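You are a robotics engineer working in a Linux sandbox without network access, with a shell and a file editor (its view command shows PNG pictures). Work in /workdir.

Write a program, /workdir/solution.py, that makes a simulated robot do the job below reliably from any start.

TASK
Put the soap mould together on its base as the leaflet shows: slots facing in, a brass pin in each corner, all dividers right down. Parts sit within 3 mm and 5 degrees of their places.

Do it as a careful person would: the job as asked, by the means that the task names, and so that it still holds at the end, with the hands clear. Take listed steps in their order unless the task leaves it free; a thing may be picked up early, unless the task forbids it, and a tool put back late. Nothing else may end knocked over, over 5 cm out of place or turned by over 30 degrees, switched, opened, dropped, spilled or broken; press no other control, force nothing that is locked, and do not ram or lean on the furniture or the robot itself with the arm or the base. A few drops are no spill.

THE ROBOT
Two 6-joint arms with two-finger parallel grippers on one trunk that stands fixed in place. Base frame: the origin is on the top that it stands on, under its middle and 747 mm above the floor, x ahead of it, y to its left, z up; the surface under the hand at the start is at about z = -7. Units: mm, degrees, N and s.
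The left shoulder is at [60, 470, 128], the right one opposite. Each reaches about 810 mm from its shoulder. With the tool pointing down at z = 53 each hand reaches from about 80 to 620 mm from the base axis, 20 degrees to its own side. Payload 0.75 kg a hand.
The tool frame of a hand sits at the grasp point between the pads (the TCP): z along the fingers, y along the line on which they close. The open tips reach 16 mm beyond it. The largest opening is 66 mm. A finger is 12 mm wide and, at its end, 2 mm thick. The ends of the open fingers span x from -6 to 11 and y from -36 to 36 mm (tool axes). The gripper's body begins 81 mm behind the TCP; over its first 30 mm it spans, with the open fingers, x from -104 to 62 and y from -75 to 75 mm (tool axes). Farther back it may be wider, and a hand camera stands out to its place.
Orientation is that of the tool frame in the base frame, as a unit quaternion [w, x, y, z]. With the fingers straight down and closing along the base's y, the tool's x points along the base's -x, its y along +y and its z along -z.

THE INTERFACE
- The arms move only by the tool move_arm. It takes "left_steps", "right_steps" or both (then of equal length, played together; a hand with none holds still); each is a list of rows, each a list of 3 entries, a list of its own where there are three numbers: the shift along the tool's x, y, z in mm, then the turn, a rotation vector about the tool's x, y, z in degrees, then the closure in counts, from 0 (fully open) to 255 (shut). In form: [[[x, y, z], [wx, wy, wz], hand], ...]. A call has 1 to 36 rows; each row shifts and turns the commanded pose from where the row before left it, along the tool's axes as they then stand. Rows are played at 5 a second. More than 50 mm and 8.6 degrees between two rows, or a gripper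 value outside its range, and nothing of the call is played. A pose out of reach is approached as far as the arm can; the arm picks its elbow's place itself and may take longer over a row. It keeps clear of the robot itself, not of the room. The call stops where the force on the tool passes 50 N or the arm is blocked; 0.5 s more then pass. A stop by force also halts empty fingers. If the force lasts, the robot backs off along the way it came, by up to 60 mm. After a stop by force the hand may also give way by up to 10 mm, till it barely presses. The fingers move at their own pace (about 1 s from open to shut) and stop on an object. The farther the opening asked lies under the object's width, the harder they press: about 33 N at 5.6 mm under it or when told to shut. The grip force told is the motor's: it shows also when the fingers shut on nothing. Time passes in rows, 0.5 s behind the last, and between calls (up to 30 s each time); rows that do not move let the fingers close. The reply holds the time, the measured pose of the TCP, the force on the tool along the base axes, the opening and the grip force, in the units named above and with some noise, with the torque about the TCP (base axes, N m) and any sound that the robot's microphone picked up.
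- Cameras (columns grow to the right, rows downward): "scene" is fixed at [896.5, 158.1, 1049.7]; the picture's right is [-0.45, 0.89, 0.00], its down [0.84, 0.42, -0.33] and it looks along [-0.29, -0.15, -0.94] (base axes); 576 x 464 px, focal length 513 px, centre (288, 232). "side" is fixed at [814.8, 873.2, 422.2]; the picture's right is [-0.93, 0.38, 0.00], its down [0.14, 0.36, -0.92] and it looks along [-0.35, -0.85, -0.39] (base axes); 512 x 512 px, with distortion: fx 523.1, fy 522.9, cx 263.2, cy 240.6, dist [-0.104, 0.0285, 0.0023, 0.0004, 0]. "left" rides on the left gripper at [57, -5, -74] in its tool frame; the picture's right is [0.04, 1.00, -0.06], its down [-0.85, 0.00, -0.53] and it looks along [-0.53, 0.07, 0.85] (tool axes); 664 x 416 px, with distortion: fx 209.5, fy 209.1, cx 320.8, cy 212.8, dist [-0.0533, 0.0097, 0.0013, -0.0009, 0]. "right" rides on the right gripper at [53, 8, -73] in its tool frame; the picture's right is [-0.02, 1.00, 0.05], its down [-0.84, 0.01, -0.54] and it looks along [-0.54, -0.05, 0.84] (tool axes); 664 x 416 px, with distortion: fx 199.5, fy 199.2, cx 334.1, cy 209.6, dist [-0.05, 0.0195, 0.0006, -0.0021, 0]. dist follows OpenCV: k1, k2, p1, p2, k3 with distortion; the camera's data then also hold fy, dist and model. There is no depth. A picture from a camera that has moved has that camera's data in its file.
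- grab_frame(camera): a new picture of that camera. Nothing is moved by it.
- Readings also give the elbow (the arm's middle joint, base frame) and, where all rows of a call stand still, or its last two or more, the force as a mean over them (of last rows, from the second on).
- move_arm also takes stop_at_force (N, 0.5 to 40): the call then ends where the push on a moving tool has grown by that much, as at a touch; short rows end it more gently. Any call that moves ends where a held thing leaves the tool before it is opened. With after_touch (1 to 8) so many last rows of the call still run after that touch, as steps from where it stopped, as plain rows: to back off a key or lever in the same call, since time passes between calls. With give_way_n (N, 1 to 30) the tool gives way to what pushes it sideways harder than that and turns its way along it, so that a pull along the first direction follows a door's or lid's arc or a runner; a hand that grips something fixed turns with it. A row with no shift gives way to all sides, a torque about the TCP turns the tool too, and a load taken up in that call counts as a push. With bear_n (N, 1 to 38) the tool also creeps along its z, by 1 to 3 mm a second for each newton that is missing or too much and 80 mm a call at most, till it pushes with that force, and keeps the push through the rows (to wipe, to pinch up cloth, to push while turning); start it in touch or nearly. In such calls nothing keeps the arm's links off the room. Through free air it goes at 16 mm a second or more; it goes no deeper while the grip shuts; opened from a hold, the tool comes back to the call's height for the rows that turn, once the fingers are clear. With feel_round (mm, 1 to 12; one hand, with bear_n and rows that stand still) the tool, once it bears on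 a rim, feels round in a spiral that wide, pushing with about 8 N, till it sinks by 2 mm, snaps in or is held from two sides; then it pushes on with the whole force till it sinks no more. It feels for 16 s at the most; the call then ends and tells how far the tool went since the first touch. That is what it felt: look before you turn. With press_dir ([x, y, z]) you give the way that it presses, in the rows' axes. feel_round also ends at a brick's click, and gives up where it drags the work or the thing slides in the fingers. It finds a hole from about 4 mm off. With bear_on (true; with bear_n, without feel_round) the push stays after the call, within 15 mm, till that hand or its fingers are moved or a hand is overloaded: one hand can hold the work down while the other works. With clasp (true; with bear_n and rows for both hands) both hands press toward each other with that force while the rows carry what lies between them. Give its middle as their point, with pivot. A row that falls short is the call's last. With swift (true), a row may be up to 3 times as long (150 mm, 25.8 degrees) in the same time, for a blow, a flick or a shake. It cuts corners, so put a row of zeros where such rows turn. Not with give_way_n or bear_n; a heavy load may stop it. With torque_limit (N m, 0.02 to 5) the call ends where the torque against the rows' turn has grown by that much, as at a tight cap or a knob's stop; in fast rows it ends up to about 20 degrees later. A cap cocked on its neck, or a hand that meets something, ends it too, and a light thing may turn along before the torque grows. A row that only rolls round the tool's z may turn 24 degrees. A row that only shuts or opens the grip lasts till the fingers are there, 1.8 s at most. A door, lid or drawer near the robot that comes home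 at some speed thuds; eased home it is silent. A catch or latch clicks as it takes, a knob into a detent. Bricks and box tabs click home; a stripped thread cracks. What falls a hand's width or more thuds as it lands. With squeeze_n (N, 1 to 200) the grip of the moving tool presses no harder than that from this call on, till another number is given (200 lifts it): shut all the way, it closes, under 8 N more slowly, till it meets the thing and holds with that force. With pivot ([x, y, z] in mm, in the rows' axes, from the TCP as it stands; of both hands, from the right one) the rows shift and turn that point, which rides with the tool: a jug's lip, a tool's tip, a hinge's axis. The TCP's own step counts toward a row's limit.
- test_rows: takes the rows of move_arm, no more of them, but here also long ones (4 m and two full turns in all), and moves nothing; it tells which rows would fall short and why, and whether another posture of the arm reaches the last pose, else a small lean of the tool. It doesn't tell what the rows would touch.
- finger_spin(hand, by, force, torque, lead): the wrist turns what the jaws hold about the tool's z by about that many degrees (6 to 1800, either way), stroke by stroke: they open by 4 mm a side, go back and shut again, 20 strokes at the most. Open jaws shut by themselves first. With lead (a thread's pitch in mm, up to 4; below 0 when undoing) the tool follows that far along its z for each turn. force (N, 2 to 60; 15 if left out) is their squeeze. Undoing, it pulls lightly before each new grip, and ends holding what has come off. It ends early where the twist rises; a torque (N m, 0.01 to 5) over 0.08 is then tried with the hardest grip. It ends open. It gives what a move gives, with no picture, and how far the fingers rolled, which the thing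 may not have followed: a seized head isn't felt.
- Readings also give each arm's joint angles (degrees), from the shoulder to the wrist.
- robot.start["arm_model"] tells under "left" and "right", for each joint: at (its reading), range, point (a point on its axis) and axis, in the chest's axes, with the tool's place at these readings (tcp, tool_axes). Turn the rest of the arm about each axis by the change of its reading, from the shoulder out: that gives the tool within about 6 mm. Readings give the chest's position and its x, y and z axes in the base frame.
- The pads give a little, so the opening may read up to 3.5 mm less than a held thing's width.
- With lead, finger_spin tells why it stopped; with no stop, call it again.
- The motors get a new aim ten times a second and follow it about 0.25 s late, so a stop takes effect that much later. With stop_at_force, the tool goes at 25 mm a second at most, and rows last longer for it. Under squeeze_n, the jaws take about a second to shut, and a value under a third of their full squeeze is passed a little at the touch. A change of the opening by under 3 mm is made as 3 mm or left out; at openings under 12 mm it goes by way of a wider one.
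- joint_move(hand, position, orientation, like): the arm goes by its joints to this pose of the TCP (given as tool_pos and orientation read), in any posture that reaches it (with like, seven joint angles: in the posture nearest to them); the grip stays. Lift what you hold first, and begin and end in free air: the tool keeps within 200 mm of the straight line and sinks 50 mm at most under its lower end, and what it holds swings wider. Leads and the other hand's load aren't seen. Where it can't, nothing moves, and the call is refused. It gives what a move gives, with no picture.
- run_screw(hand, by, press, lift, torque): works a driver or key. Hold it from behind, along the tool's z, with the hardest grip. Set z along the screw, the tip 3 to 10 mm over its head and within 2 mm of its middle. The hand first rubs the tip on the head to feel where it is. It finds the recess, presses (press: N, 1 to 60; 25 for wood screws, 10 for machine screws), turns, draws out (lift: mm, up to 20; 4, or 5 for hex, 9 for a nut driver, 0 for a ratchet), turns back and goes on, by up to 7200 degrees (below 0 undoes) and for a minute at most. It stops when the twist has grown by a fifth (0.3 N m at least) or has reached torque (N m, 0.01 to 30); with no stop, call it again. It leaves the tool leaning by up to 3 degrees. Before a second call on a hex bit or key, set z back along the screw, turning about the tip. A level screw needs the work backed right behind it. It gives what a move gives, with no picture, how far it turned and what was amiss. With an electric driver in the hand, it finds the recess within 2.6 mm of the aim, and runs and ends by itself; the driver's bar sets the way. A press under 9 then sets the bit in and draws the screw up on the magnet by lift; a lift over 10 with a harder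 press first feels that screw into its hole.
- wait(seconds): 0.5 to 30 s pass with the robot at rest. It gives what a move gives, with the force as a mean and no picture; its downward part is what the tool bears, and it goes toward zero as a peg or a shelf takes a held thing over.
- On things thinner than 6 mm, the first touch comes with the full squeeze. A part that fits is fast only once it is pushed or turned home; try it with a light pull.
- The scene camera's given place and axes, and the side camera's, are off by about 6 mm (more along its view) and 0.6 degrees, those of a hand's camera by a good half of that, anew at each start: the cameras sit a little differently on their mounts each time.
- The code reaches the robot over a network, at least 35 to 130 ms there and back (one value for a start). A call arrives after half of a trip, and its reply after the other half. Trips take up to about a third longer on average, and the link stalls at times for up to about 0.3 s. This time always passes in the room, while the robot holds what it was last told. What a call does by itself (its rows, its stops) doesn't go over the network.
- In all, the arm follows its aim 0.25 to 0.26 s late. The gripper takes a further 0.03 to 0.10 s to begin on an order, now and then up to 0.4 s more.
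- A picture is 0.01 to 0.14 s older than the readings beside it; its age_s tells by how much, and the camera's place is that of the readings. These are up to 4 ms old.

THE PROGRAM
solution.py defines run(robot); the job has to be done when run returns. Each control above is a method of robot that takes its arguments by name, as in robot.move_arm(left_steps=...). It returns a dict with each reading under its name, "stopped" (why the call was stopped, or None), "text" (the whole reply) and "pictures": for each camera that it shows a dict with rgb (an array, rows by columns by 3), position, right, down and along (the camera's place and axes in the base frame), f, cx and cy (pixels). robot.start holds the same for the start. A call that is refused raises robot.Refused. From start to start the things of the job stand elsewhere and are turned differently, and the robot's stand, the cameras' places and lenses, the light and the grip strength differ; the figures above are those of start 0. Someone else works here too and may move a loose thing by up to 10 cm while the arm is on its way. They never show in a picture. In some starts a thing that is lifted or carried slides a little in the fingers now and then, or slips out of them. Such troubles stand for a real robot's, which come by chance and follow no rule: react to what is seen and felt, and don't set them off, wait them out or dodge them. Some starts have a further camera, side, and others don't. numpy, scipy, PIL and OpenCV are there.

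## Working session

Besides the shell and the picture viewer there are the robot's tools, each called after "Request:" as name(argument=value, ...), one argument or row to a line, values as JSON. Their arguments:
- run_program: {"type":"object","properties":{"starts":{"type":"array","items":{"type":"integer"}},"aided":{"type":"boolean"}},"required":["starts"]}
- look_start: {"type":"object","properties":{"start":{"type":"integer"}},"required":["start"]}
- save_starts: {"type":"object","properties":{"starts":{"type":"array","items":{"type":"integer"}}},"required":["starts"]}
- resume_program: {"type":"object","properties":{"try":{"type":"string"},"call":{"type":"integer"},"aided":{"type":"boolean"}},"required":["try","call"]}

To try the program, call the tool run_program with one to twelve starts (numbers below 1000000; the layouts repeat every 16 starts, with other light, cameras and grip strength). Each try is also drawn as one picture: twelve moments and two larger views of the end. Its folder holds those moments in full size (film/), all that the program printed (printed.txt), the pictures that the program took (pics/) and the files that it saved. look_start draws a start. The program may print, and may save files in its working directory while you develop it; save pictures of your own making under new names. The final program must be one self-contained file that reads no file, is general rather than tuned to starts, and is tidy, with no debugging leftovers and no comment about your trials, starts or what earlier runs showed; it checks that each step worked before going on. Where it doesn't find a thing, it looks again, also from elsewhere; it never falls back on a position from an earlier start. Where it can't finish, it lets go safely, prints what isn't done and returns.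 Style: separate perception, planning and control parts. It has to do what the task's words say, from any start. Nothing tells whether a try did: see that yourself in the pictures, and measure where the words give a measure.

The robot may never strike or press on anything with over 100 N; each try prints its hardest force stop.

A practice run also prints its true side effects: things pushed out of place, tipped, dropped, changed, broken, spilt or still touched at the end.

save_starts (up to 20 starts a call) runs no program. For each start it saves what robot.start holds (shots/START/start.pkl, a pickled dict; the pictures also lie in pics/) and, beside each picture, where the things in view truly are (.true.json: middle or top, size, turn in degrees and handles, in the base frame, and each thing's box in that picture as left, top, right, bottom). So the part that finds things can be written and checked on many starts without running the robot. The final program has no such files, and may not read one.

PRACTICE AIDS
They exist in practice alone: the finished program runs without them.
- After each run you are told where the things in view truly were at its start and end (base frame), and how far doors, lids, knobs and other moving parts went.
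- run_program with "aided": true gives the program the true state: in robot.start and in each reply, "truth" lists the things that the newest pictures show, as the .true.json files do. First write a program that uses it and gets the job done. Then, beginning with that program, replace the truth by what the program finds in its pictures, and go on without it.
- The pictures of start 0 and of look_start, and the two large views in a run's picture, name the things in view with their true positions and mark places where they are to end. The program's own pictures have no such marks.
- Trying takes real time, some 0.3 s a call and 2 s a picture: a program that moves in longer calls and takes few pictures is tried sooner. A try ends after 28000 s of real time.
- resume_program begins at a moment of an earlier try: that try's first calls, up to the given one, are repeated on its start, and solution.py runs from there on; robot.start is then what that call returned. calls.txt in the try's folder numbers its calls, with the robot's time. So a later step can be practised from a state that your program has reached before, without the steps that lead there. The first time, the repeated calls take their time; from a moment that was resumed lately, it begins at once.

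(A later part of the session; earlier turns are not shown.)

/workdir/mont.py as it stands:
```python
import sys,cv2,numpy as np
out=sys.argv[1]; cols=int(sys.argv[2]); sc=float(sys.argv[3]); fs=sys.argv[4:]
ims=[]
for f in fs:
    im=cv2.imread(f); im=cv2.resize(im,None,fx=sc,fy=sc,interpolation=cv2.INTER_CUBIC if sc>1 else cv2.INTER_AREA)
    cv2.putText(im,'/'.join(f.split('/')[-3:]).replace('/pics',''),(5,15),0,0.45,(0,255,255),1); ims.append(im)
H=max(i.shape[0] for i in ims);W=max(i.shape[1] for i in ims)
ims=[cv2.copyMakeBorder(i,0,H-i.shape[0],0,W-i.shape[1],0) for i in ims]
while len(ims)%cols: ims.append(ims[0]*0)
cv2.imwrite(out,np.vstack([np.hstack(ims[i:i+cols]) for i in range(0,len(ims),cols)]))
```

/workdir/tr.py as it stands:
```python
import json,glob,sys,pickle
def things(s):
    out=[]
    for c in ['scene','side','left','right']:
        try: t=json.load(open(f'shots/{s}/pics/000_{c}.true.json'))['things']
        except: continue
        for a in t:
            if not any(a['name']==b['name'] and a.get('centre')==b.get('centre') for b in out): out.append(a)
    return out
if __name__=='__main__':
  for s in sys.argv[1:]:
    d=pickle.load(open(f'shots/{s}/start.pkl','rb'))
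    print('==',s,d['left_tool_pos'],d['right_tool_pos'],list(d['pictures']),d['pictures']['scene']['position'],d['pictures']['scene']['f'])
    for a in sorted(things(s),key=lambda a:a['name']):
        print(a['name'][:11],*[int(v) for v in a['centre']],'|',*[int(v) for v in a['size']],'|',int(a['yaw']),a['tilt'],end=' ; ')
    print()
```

```bash
cd /workdir && mkdir -p src && cat > src/a_geometry.py <<'E'
"""Assembles the soap mould: long walls, short walls, corner pins, long divider, cross dividers.

The file has five parts: geometry and part models, perception, planning, control and the job itself.
Lengths are in mm and angles in degrees.
"""
import itertools
from dataclasses import dataclass, field

import cv2
import numpy as np
from scipy.optimize import least_squares
from scipy.spatial.transform import Rotation

# ======================================================================================================
# Geometry
# ======================================================================================================

UP = np.array([0.0, 0.0, 1.0])


def unit(v):
    v = np.asarray(v, float)
    return v / (np.linalg.norm(v, axis=-1, keepdims=True) + 1e-12)


def frame(rotation=None, origin=(0, 0, 0)):
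    pose = np.eye(4)
    if rotation is not None:
        pose[:3, :3] = rotation
    pose[:3, 3] = origin
    return pose


def shift(x=0.0, y=0.0, z=0.0):
    return frame(None, (x, y, z))


def turn(axis, degrees):
    """A rotation about the x, y or z axis."""
    i, j = {'x': (1, 2), 'y': (2, 0), 'z': (0, 1)}[axis]
    c, s = np.cos(np.radians(degrees)), np.sin(np.radians(degrees))
    pose = np.eye(4)
    pose[i, i], pose[i, j], pose[j, i], pose[j, j] = c, -s, s, c
    return pose


def inverse(pose):
    return np.linalg.inv(pose)


def apply(pose, points):
    return np.asarray(points, float) @ pose[:3, :3].T + pose[:3, 3]


def from_twist(twist):
    return frame(cv2.Rodrigues(np.radians(np.asarray(twist[3:], float)))[0], twist[:3])


def to_twist(pose):
    return np.r_[pose[:3, 3], Rotation.from_matrix(pose[:3, :3]).as_rotvec(degrees=True)]


def angle_between(a, b):
    return np.degrees(np.arccos(np.clip(np.sum(unit(a) * unit(b), axis=-1), -1, 1)))


def wrap(degrees, period=360.0):
    return (degrees + period / 2) % period - period / 2


def heading(pose):
    return np.degrees(np.arctan2(pose[1, 0], pose[0, 0]))


def align(a, b):
    """The smallest rotation that takes direction a to direction b."""
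    return from_twist(np.r_[0, 0, 0, unit(np.cross(a, b)) * angle_between(a, b)])


WOOD, WHITE, BLUE, RED, BRASS, HOLE, BLACK, TABLE = range(8)


class Solid:
    """A convex body between two outlines with equally many corners."""

    def __init__(self, lower, upper, material):
        lower, upper = np.asarray(lower, float), np.asarray(upper, float)
        n = len(lower)
        self.material = material
        self.corners = np.vstack([lower, upper])
        faces = [[i, (i + 1) % n, (i + 1) % n + n, i + n] for i in range(n)]
        faces += [list(range(n)), list(range(n, 2 * n))]
        middle = self.corners.mean(0)
        planes = []
        for face in faces:
            p = self.corners[face] - self.corners[face].mean(0)
            normal = unit(np.cross(p, np.roll(p, -1, 0)).sum(0))
            normal *= np.sign(normal @ (self.corners[face[0]] - middle))
            planes.append(np.r_[normal, normal @ self.corners[face[0]]])
        self.planes = np.array(planes)
        links = [link for i in range(n) for link in (
            (i, (i + 1) % n, i, n), (i + n, (i + 1) % n + n, i, n + 1), (i, i + n, i, (i - 1) % n))]
        self.edges = np.array([[self.corners[a], self.corners[b], self.planes[f, :3], self.planes[g, :3]]
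                               for a, b, f, g in links])


def prism(outline, axis, low, high, material):
    """An outline drawn out along an axis; its coordinates are the two other axes, in order."""
    k = 'xyz'.index(axis)
    outline = np.asarray(outline, float)
    return Solid(np.insert(outline, k, low, 1), np.insert(outline, k, high, 1), material)


def box(x, y, z, material):
    return prism([(x[0], y[0]), (x[1], y[0]), (x[1], y[1]), (x[0], y[1])], 'z', z[0], z[1], material)


def cone(x, y, z, radii, material, sides=16):
    a = np.arange(sides) * 2 * np.pi / sides
    rings = [np.c_[x + r * np.cos(a), y + r * np.sin(a), np.full(sides, h)] for r, h in zip(radii, z)]
    return Solid(rings[0], rings[1], material)


class Shape:
    """A union of convex solids."""

    def __init__(self, solids, scale=1.0):
        self.solids = [s.corners * scale for s in solids]
        self.planes = np.vstack([s.planes for s in solids]) * [1, 1, 1, scale]
        counts = [len(s.planes) for s in solids]
        self.first = np.cumsum([0] + counts[:-1])
        self.owner = np.repeat(np.arange(len(solids)), counts)
        self.materials = np.array([s.material for s in solids])
        self.edges = np.vstack([s.edges for s in solids]) * np.array([scale, scale, 1, 1])[:, None]
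        self.corners = np.vstack(self.solids)
        self.low, self.high = self.corners.min(0), self.corners.max(0)
        self.centre = (self.low + self.high) / 2

    def cast(self, origin, rays):
        """Which rays hit the shape, and their depth, material and face normal there."""
        with np.errstate(divide='ignore', invalid='ignore'):
            a, b = (self.low - origin) / rays, (self.high - origin) / rays
            leave = np.maximum(a, b).min(1)
            near = np.flatnonzero((np.minimum(a, b).max(1) <= leave) & (leave > 0))
            if not len(near):
                return near, np.zeros(0), near, np.zeros((0, 3))
            slope = self.planes[:, :3] @ rays[near].T
            t = (self.planes[:, 3] - self.planes[:, :3] @ origin)[:, None] / slope
        entering = np.where(slope < 0, t, -np.inf)
        enter = np.maximum.reduceat(entering, self.first)
        leave = np.minimum.reduceat(np.where(slope >= 0, t, np.inf), self.first)
        enter[~((enter < leave) & (enter > 0))] = np.inf
        solid, depth = enter.argmin(0), enter.min(0)
        face = np.where(self.owner[:, None] == solid, entering, -np.inf).argmax(0)
        hit = np.isfinite(depth)
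        return near[hit], depth[hit], self.materials[solid[hit]], self.planes[face[hit], :3]

    def distance(self, points):
        """A lower bound on each point's distance from the shape; negative inside."""
        gaps = self.planes[:, :3] @ points.T - self.planes[:, 3:]
        return np.maximum.reduceat(gaps, self.first).min(0)

E
cat > dev/pshapes.py <<'E'
import sys; sys.path.insert(0,'/workdir/src')
from a_geometry import *
P0=dict(Hb=34,rimh=6,rix=130,riy=83,rox=141,roy=94,rc=2,rcz=3,lx=113,ly=66,lh=1,hx=121,hy=74,hrb=3.7,bx=150,by=100,
 wt=8,wh=46,wl=129,wli=113,lug=23,hr=4,sd=4.5,sw=2.6,sm=4.5,sc=4,sp=45.6,sl=82,sli=66,slug=23,whx=121,why=74,
 dl=116.3,dh=41,dt=2,nw=2.6,nm=5,nc=5,nz=20,
 cl=69.3,ch=41,ct=59,tw=20,tc=4,cw=2.6,cz=21,cdt=2,
 pr=3,ptr=1,ptz=6,phz=57,ph=71,phr=9,pc=1.5,
 bt=12,ax=135,ay=115,dx=125,dy=95,k0=85,k1=109,ky=88,kh=28,khx=97,khs=50,khr=3.5)
def shapes(p,s):
    g=type('G',(),p); S={}
    def hole(x,y,z,r): return cone(x,y,(z-1,z+.05),(r,r),HOLE,12)
    so=[box((-g.bx,g.bx),(-g.by,g.by),(-g.Hb,0),RED),box((-g.lx,g.lx),(-g.ly,g.ly),(-1,g.lh),WHITE)]
    for k in (1,-1):
        rim=lambda i,o:[(k*i,0),(k*o,0),(k*o,g.rimh),(k*(i+g.rc),g.rimh),(k*i,g.rimh-g.rcz)]
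        so+=[prism(rim(g.riy,g.roy),'x',-g.rox,g.rox,RED),prism(rim(g.rix,g.rox),'y',-g.riy,g.riy,RED)]
        so+=[hole(k*g.hx,m*g.hy,0,g.hrb) for m in(1,-1)]
    S['base']=so
    def comb(half,slots,z0,z1,w,m,c,y0,y1,mat):
        e=[None]+list(slots)+[None]; out=[]
        for a,b in zip(e,e[1:]):
            L=[(-half,z1),(-half,z0)] if a is None else [(a+m,z1),(a+w,z1-c),(a+w,z0)]
            R=[(half,z0),(half,z1)] if b is None else [(b-w,z0),(b-w,z1-c),(b-m,z1)]
            out.append(prism(L+R,'y',y0,y1,mat))
        return out
    X=g.sp*np.array([-1.5,-.5,.5,1.5])
    S['long wall']=[box((-g.wli,g.wli),(-g.wt,g.wt-g.sd),(0,g.wh),WOOD)]+comb(g.wli,X,0,g.wh,g.sw,g.sm,g.sc,g.wt-g.sd,g.wt,WOOD)+[x for k in(1,-1) for x in(box((k*g.wli,k*g.wl),(-g.wt,g.wt),(0,g.lug),WOOD),hole(k*g.whx,0,g.lug,g.hr))]
    S['short wall']=[box((-g.sli,g.sli),(-g.wt,g.wt-g.sd),(0,g.wh),WOOD)]+comb(g.sli,[0],0,g.wh,g.sw,g.sm,g.sc,g.wt-g.sd,g.wt,WOOD)+[x for k in(1,-1) for x in(box((k*g.sli,k*g.sl),(-g.wt,g.wt),(g.slug,g.wh),WOOD),hole(k*g.why,0,g.wh,g.hr))]
    S['long divider']=[box((-g.dl,g.dl),(-g.dt,g.dt),(0,g.nz),WHITE)]+comb(g.dl,X,g.nz,g.dh,g.nw,g.nm,g.nc,-g.dt,g.dt,WHITE)
    S['cross divider']=[box((k*g.cw,k*g.cl),(-g.cdt,g.cdt),(0,g.cz),WHITE) for k in(1,-1)]+[box((-g.cl,g.cl),(-g.cdt,g.cdt),(g.cz,g.ch),WHITE),prism([(-g.tw,g.ch),(g.tw,g.ch),(g.tw,g.ct-g.tc),(g.tw-g.tc,g.ct),(g.tc-g.tw,g.ct),(-g.tw,g.ct-g.tc)],'y',-g.cdt,g.cdt,WHITE)]
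    S['pin']=[cone(0,0,(0,g.ptz),(g.ptr,g.pr),BRASS),cone(0,0,(g.ptz,g.phz),(g.pr,g.pr),BRASS),cone(0,0,(g.phz,g.ph-g.pc),(g.phr,g.phr),BRASS),cone(0,0,(g.ph-g.pc,g.ph),(g.phr,g.phr-g.pc),BRASS)]
    S['wall board']=[box((-g.ax,g.ax),(-g.ay,g.ay),(-g.bt,0),BLUE)]
    S['pin board']=[box((-g.dx,g.dx),(-g.dy,g.dy),(-g.bt,0),BLUE),box((g.k0,g.k1),(-g.ky,g.ky),(0,g.kh),BLUE)]+[hole(g.khx,g.khs*k,g.kh,g.khr) for k in(-1.5,-.5,.5,1.5)]
    return {k:Shape(v,s) for k,v in S.items()}
E
cat > dev/truth.py <<'E'
import sys; sys.path.insert(0,'/workdir'); sys.path.insert(0,'/workdir/src')
from a_geometry import *
from tr import things
KIND={'soap mould base':'base','long mould wall':'long wall','short mould wall':'short wall','long divider':'long divider','cross divider':'cross divider','brass corner pin':'pin','divider board':'pin board','mould wall board':'wall board'}
def truth_poses(T,s=None):
    if s is None: s=[a for a in T if a['name']=='soap mould base'][0]['size'][0]/300
    out=[]
    for a in T:
        k=KIND.get(a['name'])
        if not k: continue
        cz={'base':-14,'long wall':23,'short wall':23,'long divider':20.5,'cross divider':29.5,'pin':35.5,'pin board':8,'wall board':1}[k]
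        yaw=a['yaw']-(90 if 'board' in k else 0)
        R=turn('z',yaw)
        if k=='pin': R=R@turn('y',a['tilt'])
        out.append((k,shift(*a['centre'])@R@shift(0,0,-cz*s)))
    return s,out
E
cat > dev/colstats.py <<'E'
from pshapes import *; from truth import *
import pickle,os
np.set_printoptions(precision=2,suppress=True,linewidth=200)
# rough colour stats of liner / base / board / table from the middle of big faces
def proj(p,X):
    R=np.array([p['right'],p['down'],p['along']]); c=(X-p['position'])@R.T; x=c[:,:2]/c[:,2:]; r=(x**2).sum(1,keepdims=True); d=p.get('dist',[0]*5)
    return x*(1+d[0]*r+d[1]*r*r)*p['f']+[p['cx'],p['cy']]
for st in sorted(map(int,os.listdir('shots')))[::2]:
    d=pickle.load(open(f'shots/{st}/start.pkl','rb')); s,B=truth_poses(things(st)); p=d['pictures']['scene']; im=p['rgb'].astype(float)
    T=[t for k,t in B if k=='base'][0]
    u=proj(p,apply(T,np.random.uniform(-40,40,(200,3))*[1,1,0])).astype(int); w=np.median(im[u[:,1],u[:,0]],0)
    print(st,w,end='; ')
E
python3 dev/colstats.py; python3 mont.py v/a.png 4 0.62 $(for s in 1 2 7 8 10 12 13 21 22 30; do echo shots/$s/pics/000_left.png shots/$s/pics/000_right.png; done)
```

```text
0 [247. 231. 212.]; 2 [240. 224. 226.]; 4 [211. 215. 222.]; 7 [234. 225. 236.]; 9 [240. 247. 251.]; 11 [255. 255. 255.]; 13 [255. 255. 255.]; 16 [246. 242. 245.]; 18 [248. 238. 228.]; 20 [230. 234. 228.]; 22 [255. 255. 243.]; 24 [255. 229. 214.]; 26 [227. 233. 241.]; 28 [243. 232. 231.]; 30 [255. 255. 243.]; 32 [255. 255. 255.]; 34 [253. 255. 255.]; 36 [242. 230. 240.]; 38 [205. 208. 229.]; 40 [232. 234. 224.]; 42 [255. 255. 255.]; 44 [237.5 255.  255. ]; 47 [255. 242. 226.]; 49 [223. 230. 222.]; 51 [255. 243. 237.]; 53 [249. 246. 250.]; 55 [255. 251. 248.]; 
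```

View /workdir/v/a.png

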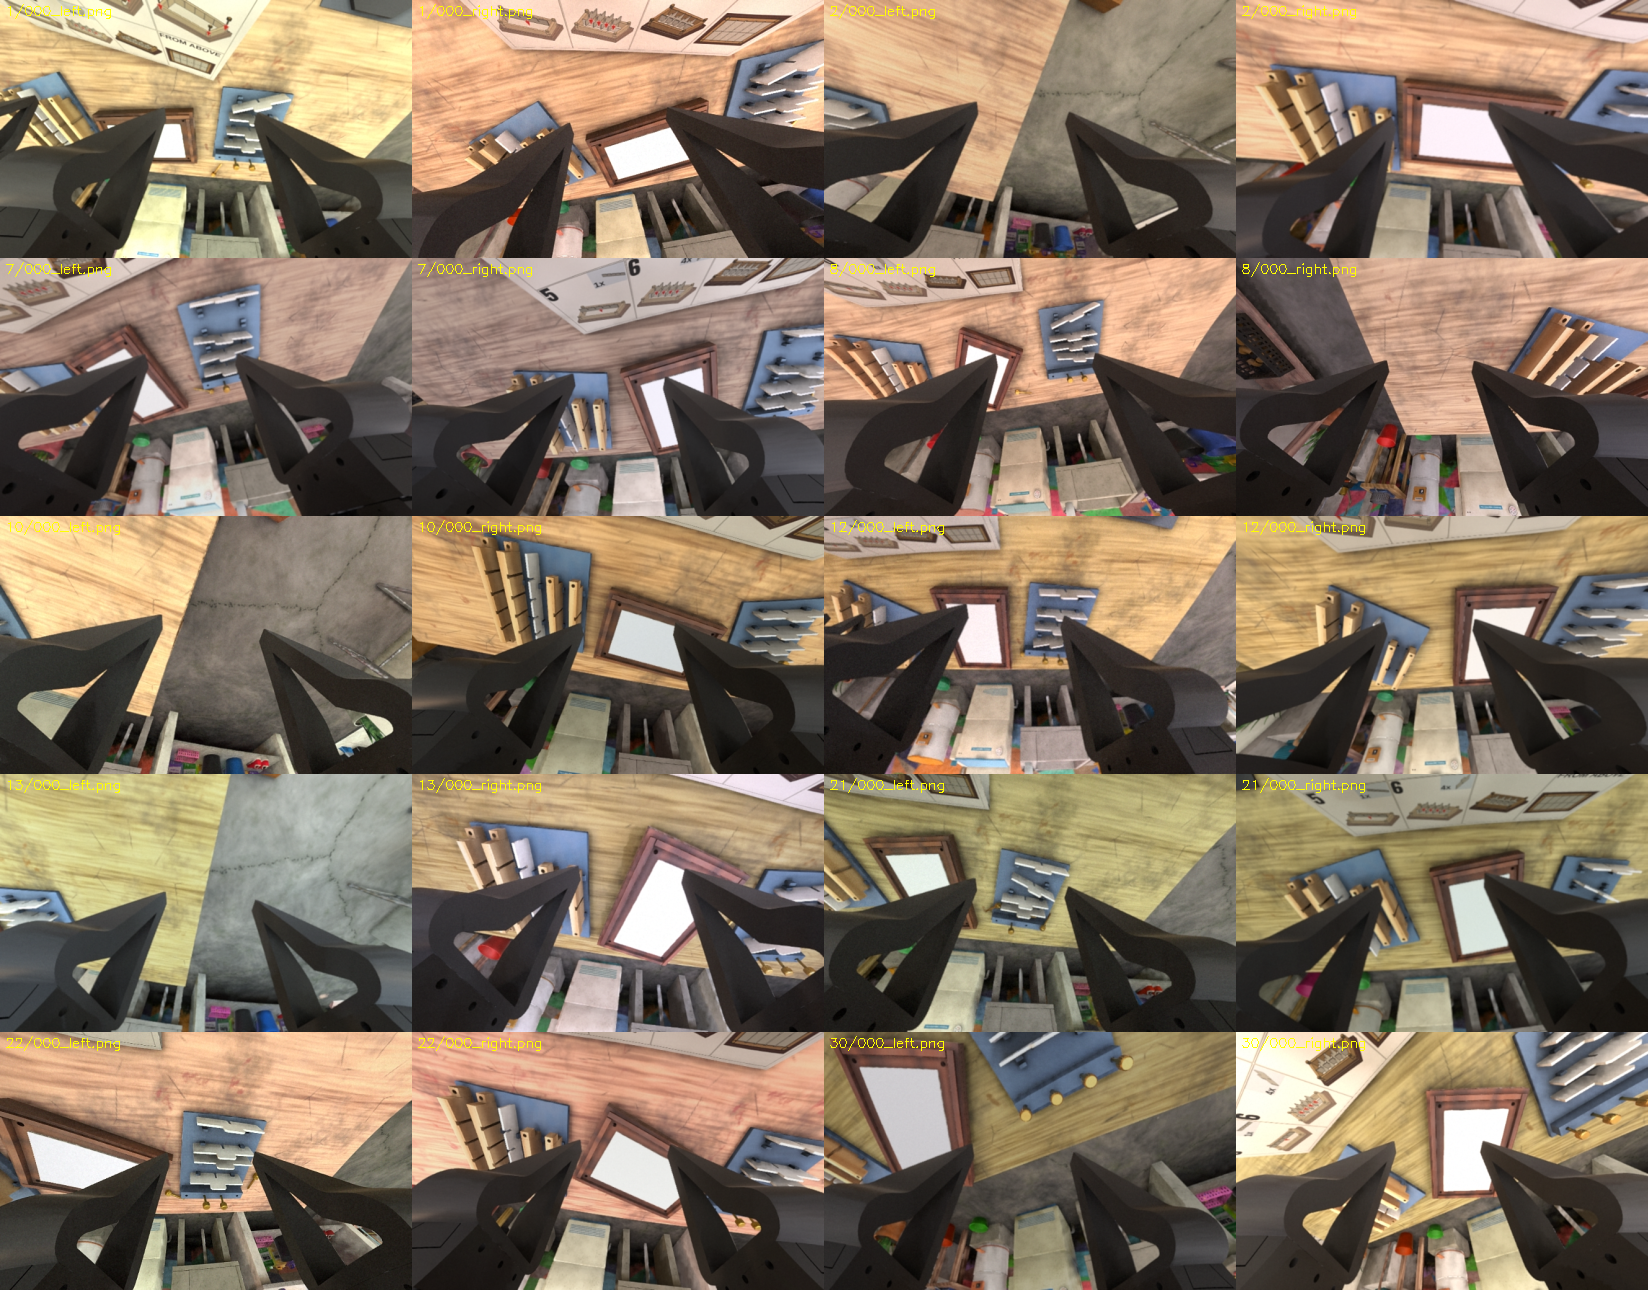

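```bash
cd /workdir && cat > src/c_vision.py <<'E'

# ======================================================================================================
# Perception: fitting the models' edges to pictures
# ======================================================================================================

# Typical colour of each material: on a face that looks up, and on a side.
PALETTE = np.array([[(226, 186, 135), (140, 105, 68)], [(238, 236, 236), (165, 162, 160)],
                    [(78, 104, 136), (44, 58, 76)], [(120, 72, 64), (70, 38, 32)],
                    [(215, 160, 52), (140, 100, 30)], [(42, 32, 26), (42, 32, 26)],
                    [(42, 40, 40), (42, 40, 40)], [(185, 155, 110), (185, 155, 110)]], np.float32)


def tone(rgb):
    """Log brightness and two log colour ratios: steps in them do not depend on exposure or cast."""
    log = np.log(np.asarray(rgb, np.float32) + 14)
    return log @ np.array([[1 / 3, 1.8, 0], [1 / 3, -1.8, -1.5], [1 / 3, 0, 1.5]], np.float32)


def likeness(step, expected):
    """How well a tone step across an edge agrees with the expected one, from 0 to 1."""
    size = np.sqrt((expected ** 2).sum(-1)) + 1e-3
    along = (step * expected).sum(-1) / size
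    across = np.maximum((step ** 2).sum(-1) - along ** 2, 0)
    strength = np.clip(along / (0.08 + 0.5 * size), 0, 1)
    return strength ** 2 * np.exp(-across / (2 * (0.06 + 0.42 * np.abs(along)) ** 2))


def lookup(image, pixels):
    flat = np.ascontiguousarray(pixels, np.float32).reshape(len(pixels), -1, 2)
    found = cv2.remap(image, flat, None, cv2.INTER_LINEAR, borderMode=cv2.BORDER_REPLICATE)
    return found.reshape(pixels.shape[:-1] + image.shape[2:])


class Node:
    """Something with a pose, which may ride on another node and may have a shape."""

    def __init__(self, kind, pose, shape=None, parent=None):
        self.kind, self.shape, self.parent = kind, shape, parent
        self.pose = pose

    @property
    def pose(self):
        return self.local if self.parent is None else self.parent.pose @ self.local

    @pose.setter
    def pose(self, pose):
        self.local = pose if self.parent is None else inverse(self.parent.pose) @ pose

    @property
    def centre(self):
        return self.pose[:3, 3] if self.shape is None else apply(self.pose, self.shape.centre)

    def ride_on(self, parent):
        pose = self.pose
        self.parent = parent
        self.pose = pose

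    def follows(self, other):
        return self is other or (self.parent is not None and self.parent.follows(other))


class Freedom:
    """How far a node may be from where it is believed to be: six spreads, in a frame of choice."""

    def __init__(self, node, spread, axes=None):
        self.node, self.spread = node, np.array(spread, float)
        axes = frame(node.pose[:3, :3], node.centre) if axes is None else axes
        self.offset = inverse(node.pose) @ axes
        self.start = node.local
        self.twist = np.zeros(6)

    def set(self, twist):
        self.twist = twist
        self.node.local = self.start @ self.offset @ from_twist(twist) @ inverse(self.offset)

    def motion(self, points):
        """How the points move with each of the six freedoms."""
        axes = self.node.pose @ self.offset
        directions = axes[:3, :3].T
        swing = np.cross(directions[None], (points - axes[:3, 3])[:, None]) * np.pi / 180
        return np.concatenate([np.broadcast_to(directions, swing.shape), swing], 1)


def camera_pose(picture):
    axes = np.array([picture['right'], picture['down'], picture['along']], float).T
    return frame(Rotation.from_matrix(axes).as_matrix(), picture['position'])


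class View:
    """A picture, its lens and the node of its camera."""

    def __init__(self, picture, camera):
        self.camera = camera
        self.rgb = cv2.GaussianBlur(np.asarray(picture['rgb'], np.float32), (0, 0), 0.6)
        self.tone = tone(self.rgb)
        self.size = np.array(self.rgb.shape[1::-1])
        self.focal = np.array([picture['f'], picture.get('fy', picture['f'])])
        self.middle = np.array([picture['cx'], picture['cy']]) - 0.5
        self.lens = np.array(picture.get('dist', np.zeros(5)), float)
        self.blind = np.zeros(self.rgb.shape[:2], np.uint8)

    def distort(self, flat):
        k1, k2, p1, p2, k3 = self.lens
        x, y = flat[..., 0], flat[..., 1]
        r = np.minimum(x * x + y * y, 5.0)
        gain = 1 + r * (k1 + r * (k2 + r * k3))
        return np.stack([x * gain + 2 * p1 * x * y + p2 * (r + 2 * x * x),
                         y * gain + 2 * p2 * x * y + p1 * (r + 2 * y * y)], -1) * self.focal + self.middle

    def project(self, points):
        local = apply(inverse(self.camera.pose), points)
        flat = np.clip(local[..., :2] / np.maximum(local[..., 2:], 1e-3), -5, 5)
        return self.distort(flat)

    def rays(self, pixels):
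        flat = (pixels - self.middle) / self.focal
        for _ in range(8):
            flat = flat + (pixels - self.distort(flat)) / self.focal * 0.8
        return unit(np.c_[flat, np.ones(len(flat))] @ self.camera.pose[:3, :3].T)

    def on_level(self, pixels, height):
        rays = self.rays(np.asarray(pixels, float))
        return self.eye + rays * (height - self.eye[2]) / np.minimum(rays[:, 2:], -1e-3)

    def sees(self, pixels):
        inside = ((pixels > 3) & (pixels < self.size - 4)).all(-1)
        index = np.clip(pixels, 0, self.size - 1).astype(int)
        return inside & (self.blind[index[..., 1], index[..., 0]] == 0)

    @property
    def eye(self):
        return self.camera.pose[:3, 3]


def cast(bodies, eye, rays):
    """Depth, body index, material and face normal of what each ray meets first."""
    depth, index = np.full(len(rays), np.inf), np.full(len(rays), -1)
    material, normal = np.full(len(rays), TABLE), np.tile(UP, (len(rays), 1))
    for k, body in enumerate(bodies):
        pose = body.pose
        hit, t, stuff, face = body.shape.cast(apply(inverse(pose), eye), rays @ pose[:3, :3])
        nearer = t < depth[hit]
        hit = hit[nearer]
        depth[hit], index[hit], material[hit] = t[nearer], k, stuff[nearer]
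        normal[hit] = face[nearer] @ pose[:3, :3].T
    return depth, index, material, normal


def palette_in(view, bodies):
    """The materials' tones at this picture's exposure, with the table's taken from the picture."""
    grid = np.mgrid[8:view.size[0]:16, 8:view.size[1]:16].reshape(2, -1).T.astype(float)
    grid = grid[view.sees(grid)]
    _, _, material, normal = cast(bodies, view.eye, view.rays(grid))
    seen = lookup(view.rgb, grid)
    known = np.isin(material, (BLUE, RED, WOOD)) & (normal[:, 2] > 0.6)
    gain = np.median(seen[known].sum(1) / PALETTE[material[known], 0].sum(1)) if known.sum() > 10 else 1.0
    colours = np.minimum(PALETTE * np.clip(gain, 0.6, 1.8), 255)
    ground = view.on_level(grid, 0)
    table = (material == TABLE) & (np.abs(ground[:, 0] - 490) < 190) & (np.abs(ground[:, 1]) < 650)
    if table.sum() > 10:
        colours[TABLE] = 0.9 * np.median(seen[table], 0)
    return tone(colours)


class Outline:
    """Points on the bodies' visible edges in one view, with the tone step expected across each."""

    def __init__(self, view, bodies, wanted=None, spacing=4.0):
        self.view, self.bodies = view, bodies
        found = [self._sample(view, body, k, spacing) for k, body in enumerate(bodies)
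                 if wanted is None or body in wanted]
        points, tangents, owner = (np.concatenate(a) for a in zip(*found))
        sight = points - view.eye
        distance = np.linalg.norm(sight, axis=1)
        side = unit(np.cross(sight, tangents)) * distance[:, None] / view.focal[0]
        rays = unit(np.concatenate([sight + k * side for k in (-1.2, 1.2, -0.1, 0.1)]))
        depth, index, material, normal = (a.reshape((4, len(points)) + a.shape[1:])
                                          for a in cast(bodies, view.eye, rays))
        tones = palette_in(view, bodies)
        lit = np.clip(normal[..., 2:], 0, 1)
        shade = tones[material, 0] * lit + tones[material, 1] * (1 - lit)
        step = shade[1] - shade[0]
        size = np.linalg.norm(step, axis=1)
        keep = (depth[2:].min(0) > distance - 2.5) & (index[2:] == owner).any(0) & (size > 0.12)
        keep &= ((shade[3] - shade[2]) * step).sum(1) > 0.5 * size ** 2
        self.points, self.side, self.owner = points[keep], side[keep], owner[keep]
        self.step = step[keep].astype(np.float32)
        self.poses = [body.pose for body in bodies]

    @staticmethod
    def _sample(view, body, index, spacing):
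        points, tangents, first, second = body.shape.edge_points
        pose = body.pose
        sight = apply(inverse(pose), view.eye) - points
        a, b = (sight * first).sum(1) > 0, (sight * second).sum(1) > 0
        shown = (a ^ b) | (a & ((first * second).sum(1) < 0.85))
        points, tangents = apply(pose, points[shown]), tangents[shown] @ pose[:3, :3].T
        pixels = view.project(points)
        length = np.linalg.norm(view.project(points + tangents) - pixels, axis=1) * view.sees(pixels)
        chosen = np.diff(np.floor(np.cumsum(length) / spacing), prepend=0) > 0
        return points[chosen], tangents[chosen], np.full(chosen.sum(), index)

    def __len__(self):
        return len(self.points)

    def of(self, body):
        return self.owner == self.bodies.index(body)

    def update(self):
        """Follows the bodies' present poses; gives the points' pixels and the edges' normals there."""
        for k, body in enumerate(self.bodies):
            mine, pose = self.owner == k, body.pose
            self.points[mine] = apply(pose @ inverse(self.poses[k]), self.points[mine])
            self.poses[k] = pose
        pixels = self.view.project(self.points)
        along = np.cross(self.side, unit(self.points - self.view.eye))
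        tangent = unit(self.view.project(self.points + along) - pixels)
        return pixels, np.c_[-tangent[:, 1], tangent[:, 0]]

    def flow(self, freedom):
        """Pixels that each point moves for a unit of each of the six freedoms."""
        moved = np.array([body.follows(freedom.node) for body in self.bodies], float)[self.owner]
        moved -= self.view.camera.follows(freedom.node)
        flow, mine = np.zeros((len(self), 6, 2)), moved != 0
        points = self.points[mine][:, None]
        nudged = points + 0.01 * freedom.motion(self.points[mine]) * moved[mine, None, None]
        flow[mine] = 100 * (self.view.project(nudged) - self.view.project(points))
        return flow

    def candidates(self, reach):
        """For each point, offsets along its normal where the picture has an edge, and their merit."""
        pixels, normals = self.update()
        offsets = np.arange(-reach - 2, reach + 2.1, 0.5)
        line = pixels[:, None] + offsets[:, None] * normals[:, None]
        tangent = (normals[:, ::-1] * [1, -1])[:, None]
        profile = sum(lookup(self.view.rgb, line + k * tangent) for k in (-1, 0, 1)) / 3
        tones = tone(profile)
        merit = likeness(tones[:, 7:-1] - tones[:, 1:-7], self.step[:, None])
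        slope = np.linalg.norm(profile[:, 2:] - profile[:, :-2], axis=2)
        before, here, after = slope[:, 2:-4], slope[:, 3:-3], slope[:, 4:-2]
        peak = (here >= before) & (here > after) & (here > 3)
        fine = 0.25 * (before - after) / np.minimum(before - 2 * here + after, -1e-6)
        return offsets[4:-4] + np.where(peak, fine, 0), merit * peak, normals

    def support(self):
        """For each point, how well the picture shows an edge right there."""
        if not len(self):
            return np.zeros(0)
        offsets, merit, _ = self.candidates(2)
        return (np.minimum(merit * 2.5, 1) * np.exp(-(offsets / 1.5) ** 4)).max(1)


def search(outlines, freedom, reach=24, tries=1500):
    """Coarse search, within `reach` pixels, for the pose of one node that suits the pictures best."""
    rng = np.random.default_rng(0)
    cell, half = max(1.0, reach / 16), min(16, int(reach))
    size = 2 * half + 1
    grid = np.mgrid[-half:half + 1, -half:half + 1].reshape(2, -1).T[:, ::-1] * cell
    patches, flows = [], []
    for outline in outlines:
        pixels, normals = outline.update()
        flow = outline.flow(freedom)
        mine = rng.permutation(np.flatnonzero(flow.any((1, 2))))[:360 // len(outlines)]
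        if len(mine):
            spots, probe = pixels[mine, None] + grid, normals[mine, None] * (0.5 + cell * 0.7)
            step = lookup(outline.view.tone, spots + probe) - lookup(outline.view.tone, spots - probe)
            patches.append(likeness(step, outline.step[mine, None]).reshape(-1, size, size))
            flows.append(flow[mine] / cell)
    if not patches:
        return
    patches, flow = np.concatenate(patches), np.concatenate(flows).astype(np.float32)
    patches[:, [0, -1]] = patches[:, :, [0, -1]] = 0
    first = np.arange(len(flow)) * size * size
    trials = rng.normal(size=(tries, 6)) * freedom.spread
    for blur, shrink in ((2.5, 0.35), (1.6, 0.18), (1.0, 0.1), (0.6, 0.05), (0.5, 0.0)):
        trials[0] = freedom.twist
        smooth = cv2.GaussianBlur(patches.reshape(-1, size), (0, 0), blur).ravel() * (0.6 + blur * 0.7)
        moves = np.tensordot((trials - freedom.twist).astype(np.float32), flow, (1, 1))
        cells = np.clip(moves + half + 0.5, 0, size - 1).astype(np.int32)
        score = smooth[first + cells[..., 1] * size + cells[..., 0]].mean(1)
        score -= 0.003 * ((trials / freedom.spread) ** 2).sum(1)
        best = trials[np.argsort(-score)[:20]]
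        jitter = rng.normal(size=(400, 6)) * np.where(rng.random((400, 6)) < 0.1, 1.0, shrink)
        trials = np.vstack([best[:1], best, np.repeat(best, 20, 0) + jitter * freedom.spread])
    freedom.set(best[0])


def refine(outlines, freedoms, widths=(2.5, 1.8, 1.2, 0.9, 0.7)):
    """Robust least squares on the edges; gives the spreads that remain for each freedom."""
    spread = np.concatenate([f.spread for f in freedoms])
    information = np.diag(spread ** -2)
    for width in widths:
        twist = np.concatenate([f.twist for f in freedoms])
        rows = []
        for outline in filter(len, outlines):
            offsets, merit, normals = outline.candidates(np.ceil(2.5 * width))
            slopes = np.hstack([np.einsum('nkc,nc->nk', outline.flow(f), normals) for f in freedoms])
            contrast = np.clip(np.linalg.norm(outline.step, axis=1) / 0.8, 0.2, 1)
            rows.append((offsets, merit, slopes, contrast))
        if not rows:
            break
        offsets, merit, slopes, contrast = (np.concatenate(a) for a in zip(*rows))
        change = np.zeros(len(spread))
        for _ in range(4):
            vote = merit * np.exp(-0.5 * ((offsets - (slopes @ change)[:, None]) / width) ** 2)
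            pick = np.arange(len(vote)), vote.argmax(1)
            weight = contrast * vote[pick] / (vote[pick] + 0.15) / (1 + width ** 2)
            information = (slopes.T * weight) @ slopes + np.diag(spread ** -2)
            change = np.linalg.solve(information, slopes.T @ (weight * offsets[pick]) - twist / spread ** 2)
        for freedom, value in zip(freedoms, (twist + change).reshape(-1, 6)):
            freedom.set(value)
    return np.sqrt(np.diag(np.linalg.inv(information))).reshape(-1, 6)

E
python3 - <<'E'
import re
s=open('/workdir/src/a_geometry.py').read()
s=s.replace('''        self.centre = (self.low + self.high) / 2

''','''        self.centre = (self.low + self.high) / 2

    @cached_property
    def edge_points(self):
        """Points on the real edges (no seams), with their tangents and the normals on both sides."""
        start, end, first, second = self.edges.transpose(1, 0, 2)
        counts = np.ceil(np.linalg.norm(end - start, axis=1) / 1.5).astype(int)
        edge = np.repeat(np.arange(len(counts)), counts)
        tangents = (end - start)[edge] / counts[edge, None]
        points = start[edge] + tangents * (np.concatenate([np.arange(n) for n in counts]) + 0.5)[:, None]
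        first, second = first[edge], second[edge]
        cosine = (first * second).sum(1, keepdims=True)
        beside = [points + 0.02 * a - 0.04 * unit(b - cosine * a) for a, b in ((first, second), (second, first))]
        a, b, beyond = (self.distance(p) < 0 for p in beside + [points + 0.02 * (first + second)])
        real = ~(a | b) | ((a ^ b) & beyond)
        return points[real], tangents[real], first[real], second[real]

''').replace("from dataclasses import dataclass, field\n","from dataclasses import dataclass\nfrom functools import cached_property\n")
open('/workdir/src/a_geometry.py','w').write(s)
E
cat > dev/fitgeo.py <<'E'
from pshapes import *; from truth import *
import pickle,time,json
exec(open('/workdir/src/c_vision.py').read())
np.set_printoptions(precision=2,suppress=True,linewidth=200)
def darkmask(v):
    im=v.rgb; m=((im.max(2)<95)&(im.max(2)-im.min(2)<12)).astype(np.uint8); m=cv2.morphologyEx(m,cv2.MORPH_OPEN,np.ones((5,5)))
    n,l=cv2.connectedComponents(m); ids=set(l[-3])-{0}; v.blind=cv2.dilate(np.isin(l,list(ids)).astype(np.uint8),np.ones((7,7)))
def draw(o,sc=2):
    v=o.view; im=cv2.resize(v.rgb[...,::-1].astype(np.uint8),None,fx=sc,fy=sc,interpolation=cv2.INTER_CUBIC)
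    if len(o):
        sp=o.support(); px,_=o.update()
        for p,s in zip(px,sp): cv2.circle(im,tuple(((p+.5)*sc*16-8).astype(int).tolist()),16,(0,255,0) if s>.5 else (255,0,255),-1,cv2.LINE_AA,4)
    return im
if __name__=='__main__':
    s,B=truth_poses(things(0)+[dict(name='mould wall board',centre=[519,-339,7],yaw=109,tilt=0)]); S=shapes(P0,s)
    bodies=[Node(k,T,S[k]) for k,T in B if not(k=='pin' and abs(T[2,2])<.9)]
    pics=[p for i,(c,r,p) in enumerate(pickle.load(open('runs/004_start0/log.pkl','rb'))) if i in(0,1,2,13,14,15,16,17,18)]
    L=pickle.load(open('runs/005_start0/log.pkl','rb')); pics+=[e['pics']['right'] for e in L[-23:-16] if 'pics' in e]+[[e for e in L if e['tag']=='go'][1]['pics']['left']]
    views=[];ims=[]
    for p in pics:
        t=time.time(); v=View(p,Node('cam',camera_pose(p))); darkmask(v); o=Outline(v,bodies); t1=time.time()
        f=Freedom(v.camera,[8,8,8,3,3,3]); search([o],f,30); t2=time.time(); o=Outline(v,bodies); refine([o],[f],(4,3,2,2,1.5)); views.append(v)
        o=Outline(v,bodies);print(len(o),f.twist,o.support().mean(),t1-t,t2-t1,time.time()-t2); ims.append(draw(o,1))
    pickle.dump((pics,[v.camera.pose for v in views],[(b.kind,b.pose) for b in bodies],s),open('v/geo.pkl','wb'))
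    ims=ims[::2]+[ims[-1]]
    cv2.imwrite('v/a.png',np.vstack([np.hstack(ims[i:i+3]) for i in range(0,9,3)]))
E
export OMP_NUM_THREADS=1; python3 dev/fitgeo.py
```

```text
1069 [-2.45 -1.67 -0.09 -1.5   0.22 -0.57] 0.7322395576597034 0.10094952583312988 0.05308365821838379 0.07516193389892578
1070 [-4.1  -0.12 -0.94 -1.5   0.92 -0.18] 0.5821666620517961 0.05369305610656738 0.0504910945892334 0.08459830284118652
826 [-3.68  0.6  -0.13 -1.22  0.83 -0.09] 0.5752249857893265 0.05137991905212402 0.05255603790283203 0.06874895095825195
1139 [-3.27 -1.46  0.99  0.8  -0.02 -0.85] 0.716864144341056 0.06090736389160156 0.05188250541687012 0.08580899238586426
1170 [-3.64 -1.42  1.32  0.75  0.24 -0.96] 0.6247102855371521 0.05645751953125 0.04871177673339844 0.08108758926391602
809 [-4.68 -0.76  0.8   0.83  0.43 -1.03] 0.6886549901819033 0.05385231971740723 0.04885458946228027 0.07000255584716797
1117 [-1.28 -2.2   1.54 -0.26 -0.66 -1.22] 0.5969733852857412 0.05769944190979004 0.041768550872802734 0.08932900428771973
1092 [-3.46 -1.74  1.79  0.21 -0.01 -1.39] 0.7653606055123119 0.05117630958557129 0.05091691017150879 0.07429003715515137
1272 [-4.35 -3.88  1.06 -0.84  0.61 -0.67] 0.7341495011010724 0.05861163139343262 0.06024336814880371 0.08548974990844727
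1119 [-5.48 -1.41  1.87  0.96  0.37 -0.87] 0.5909180930722291 0.0555877685546875 0.05250906944274902 0.07950925827026367
1273 [-6.43 -1.22  1.84  1.    0.69 -0.99] 0.5084248458463428 0.061171770095825195 0.04640388488769531 0.09086179733276367
1107 [-5.19 -3.88  0.32  0.15  1.43 -0.08] 0.6067137893936069 0.062308549880981445 0.0462489128112793 0.09568190574645996
1038 [-1.52 -3.94  1.7  -0.67  0.3  -0.61] 0.6416353027599313 0.05849027633666992 0.04527640342712402 0.08086061477661133
1102 [-5.43 -4.05  0.14  0.13  1.48 -0.11] 0.6040452374842046 0.06467866897583008 0.040651559829711914 0.08531808853149414
1533 [-6.84 -1.17  1.56  0.79  0.65 -0.95] 0.46723565847592213 0.05974316596984863 0.04218411445617676 0.09905219078063965
1445 [-1.72  4.53  0.9  -0.61  0.2  -0.23] 0.6767463513126389 0.06563353538513184 0.051964521408081055 0.11170554161071777
```

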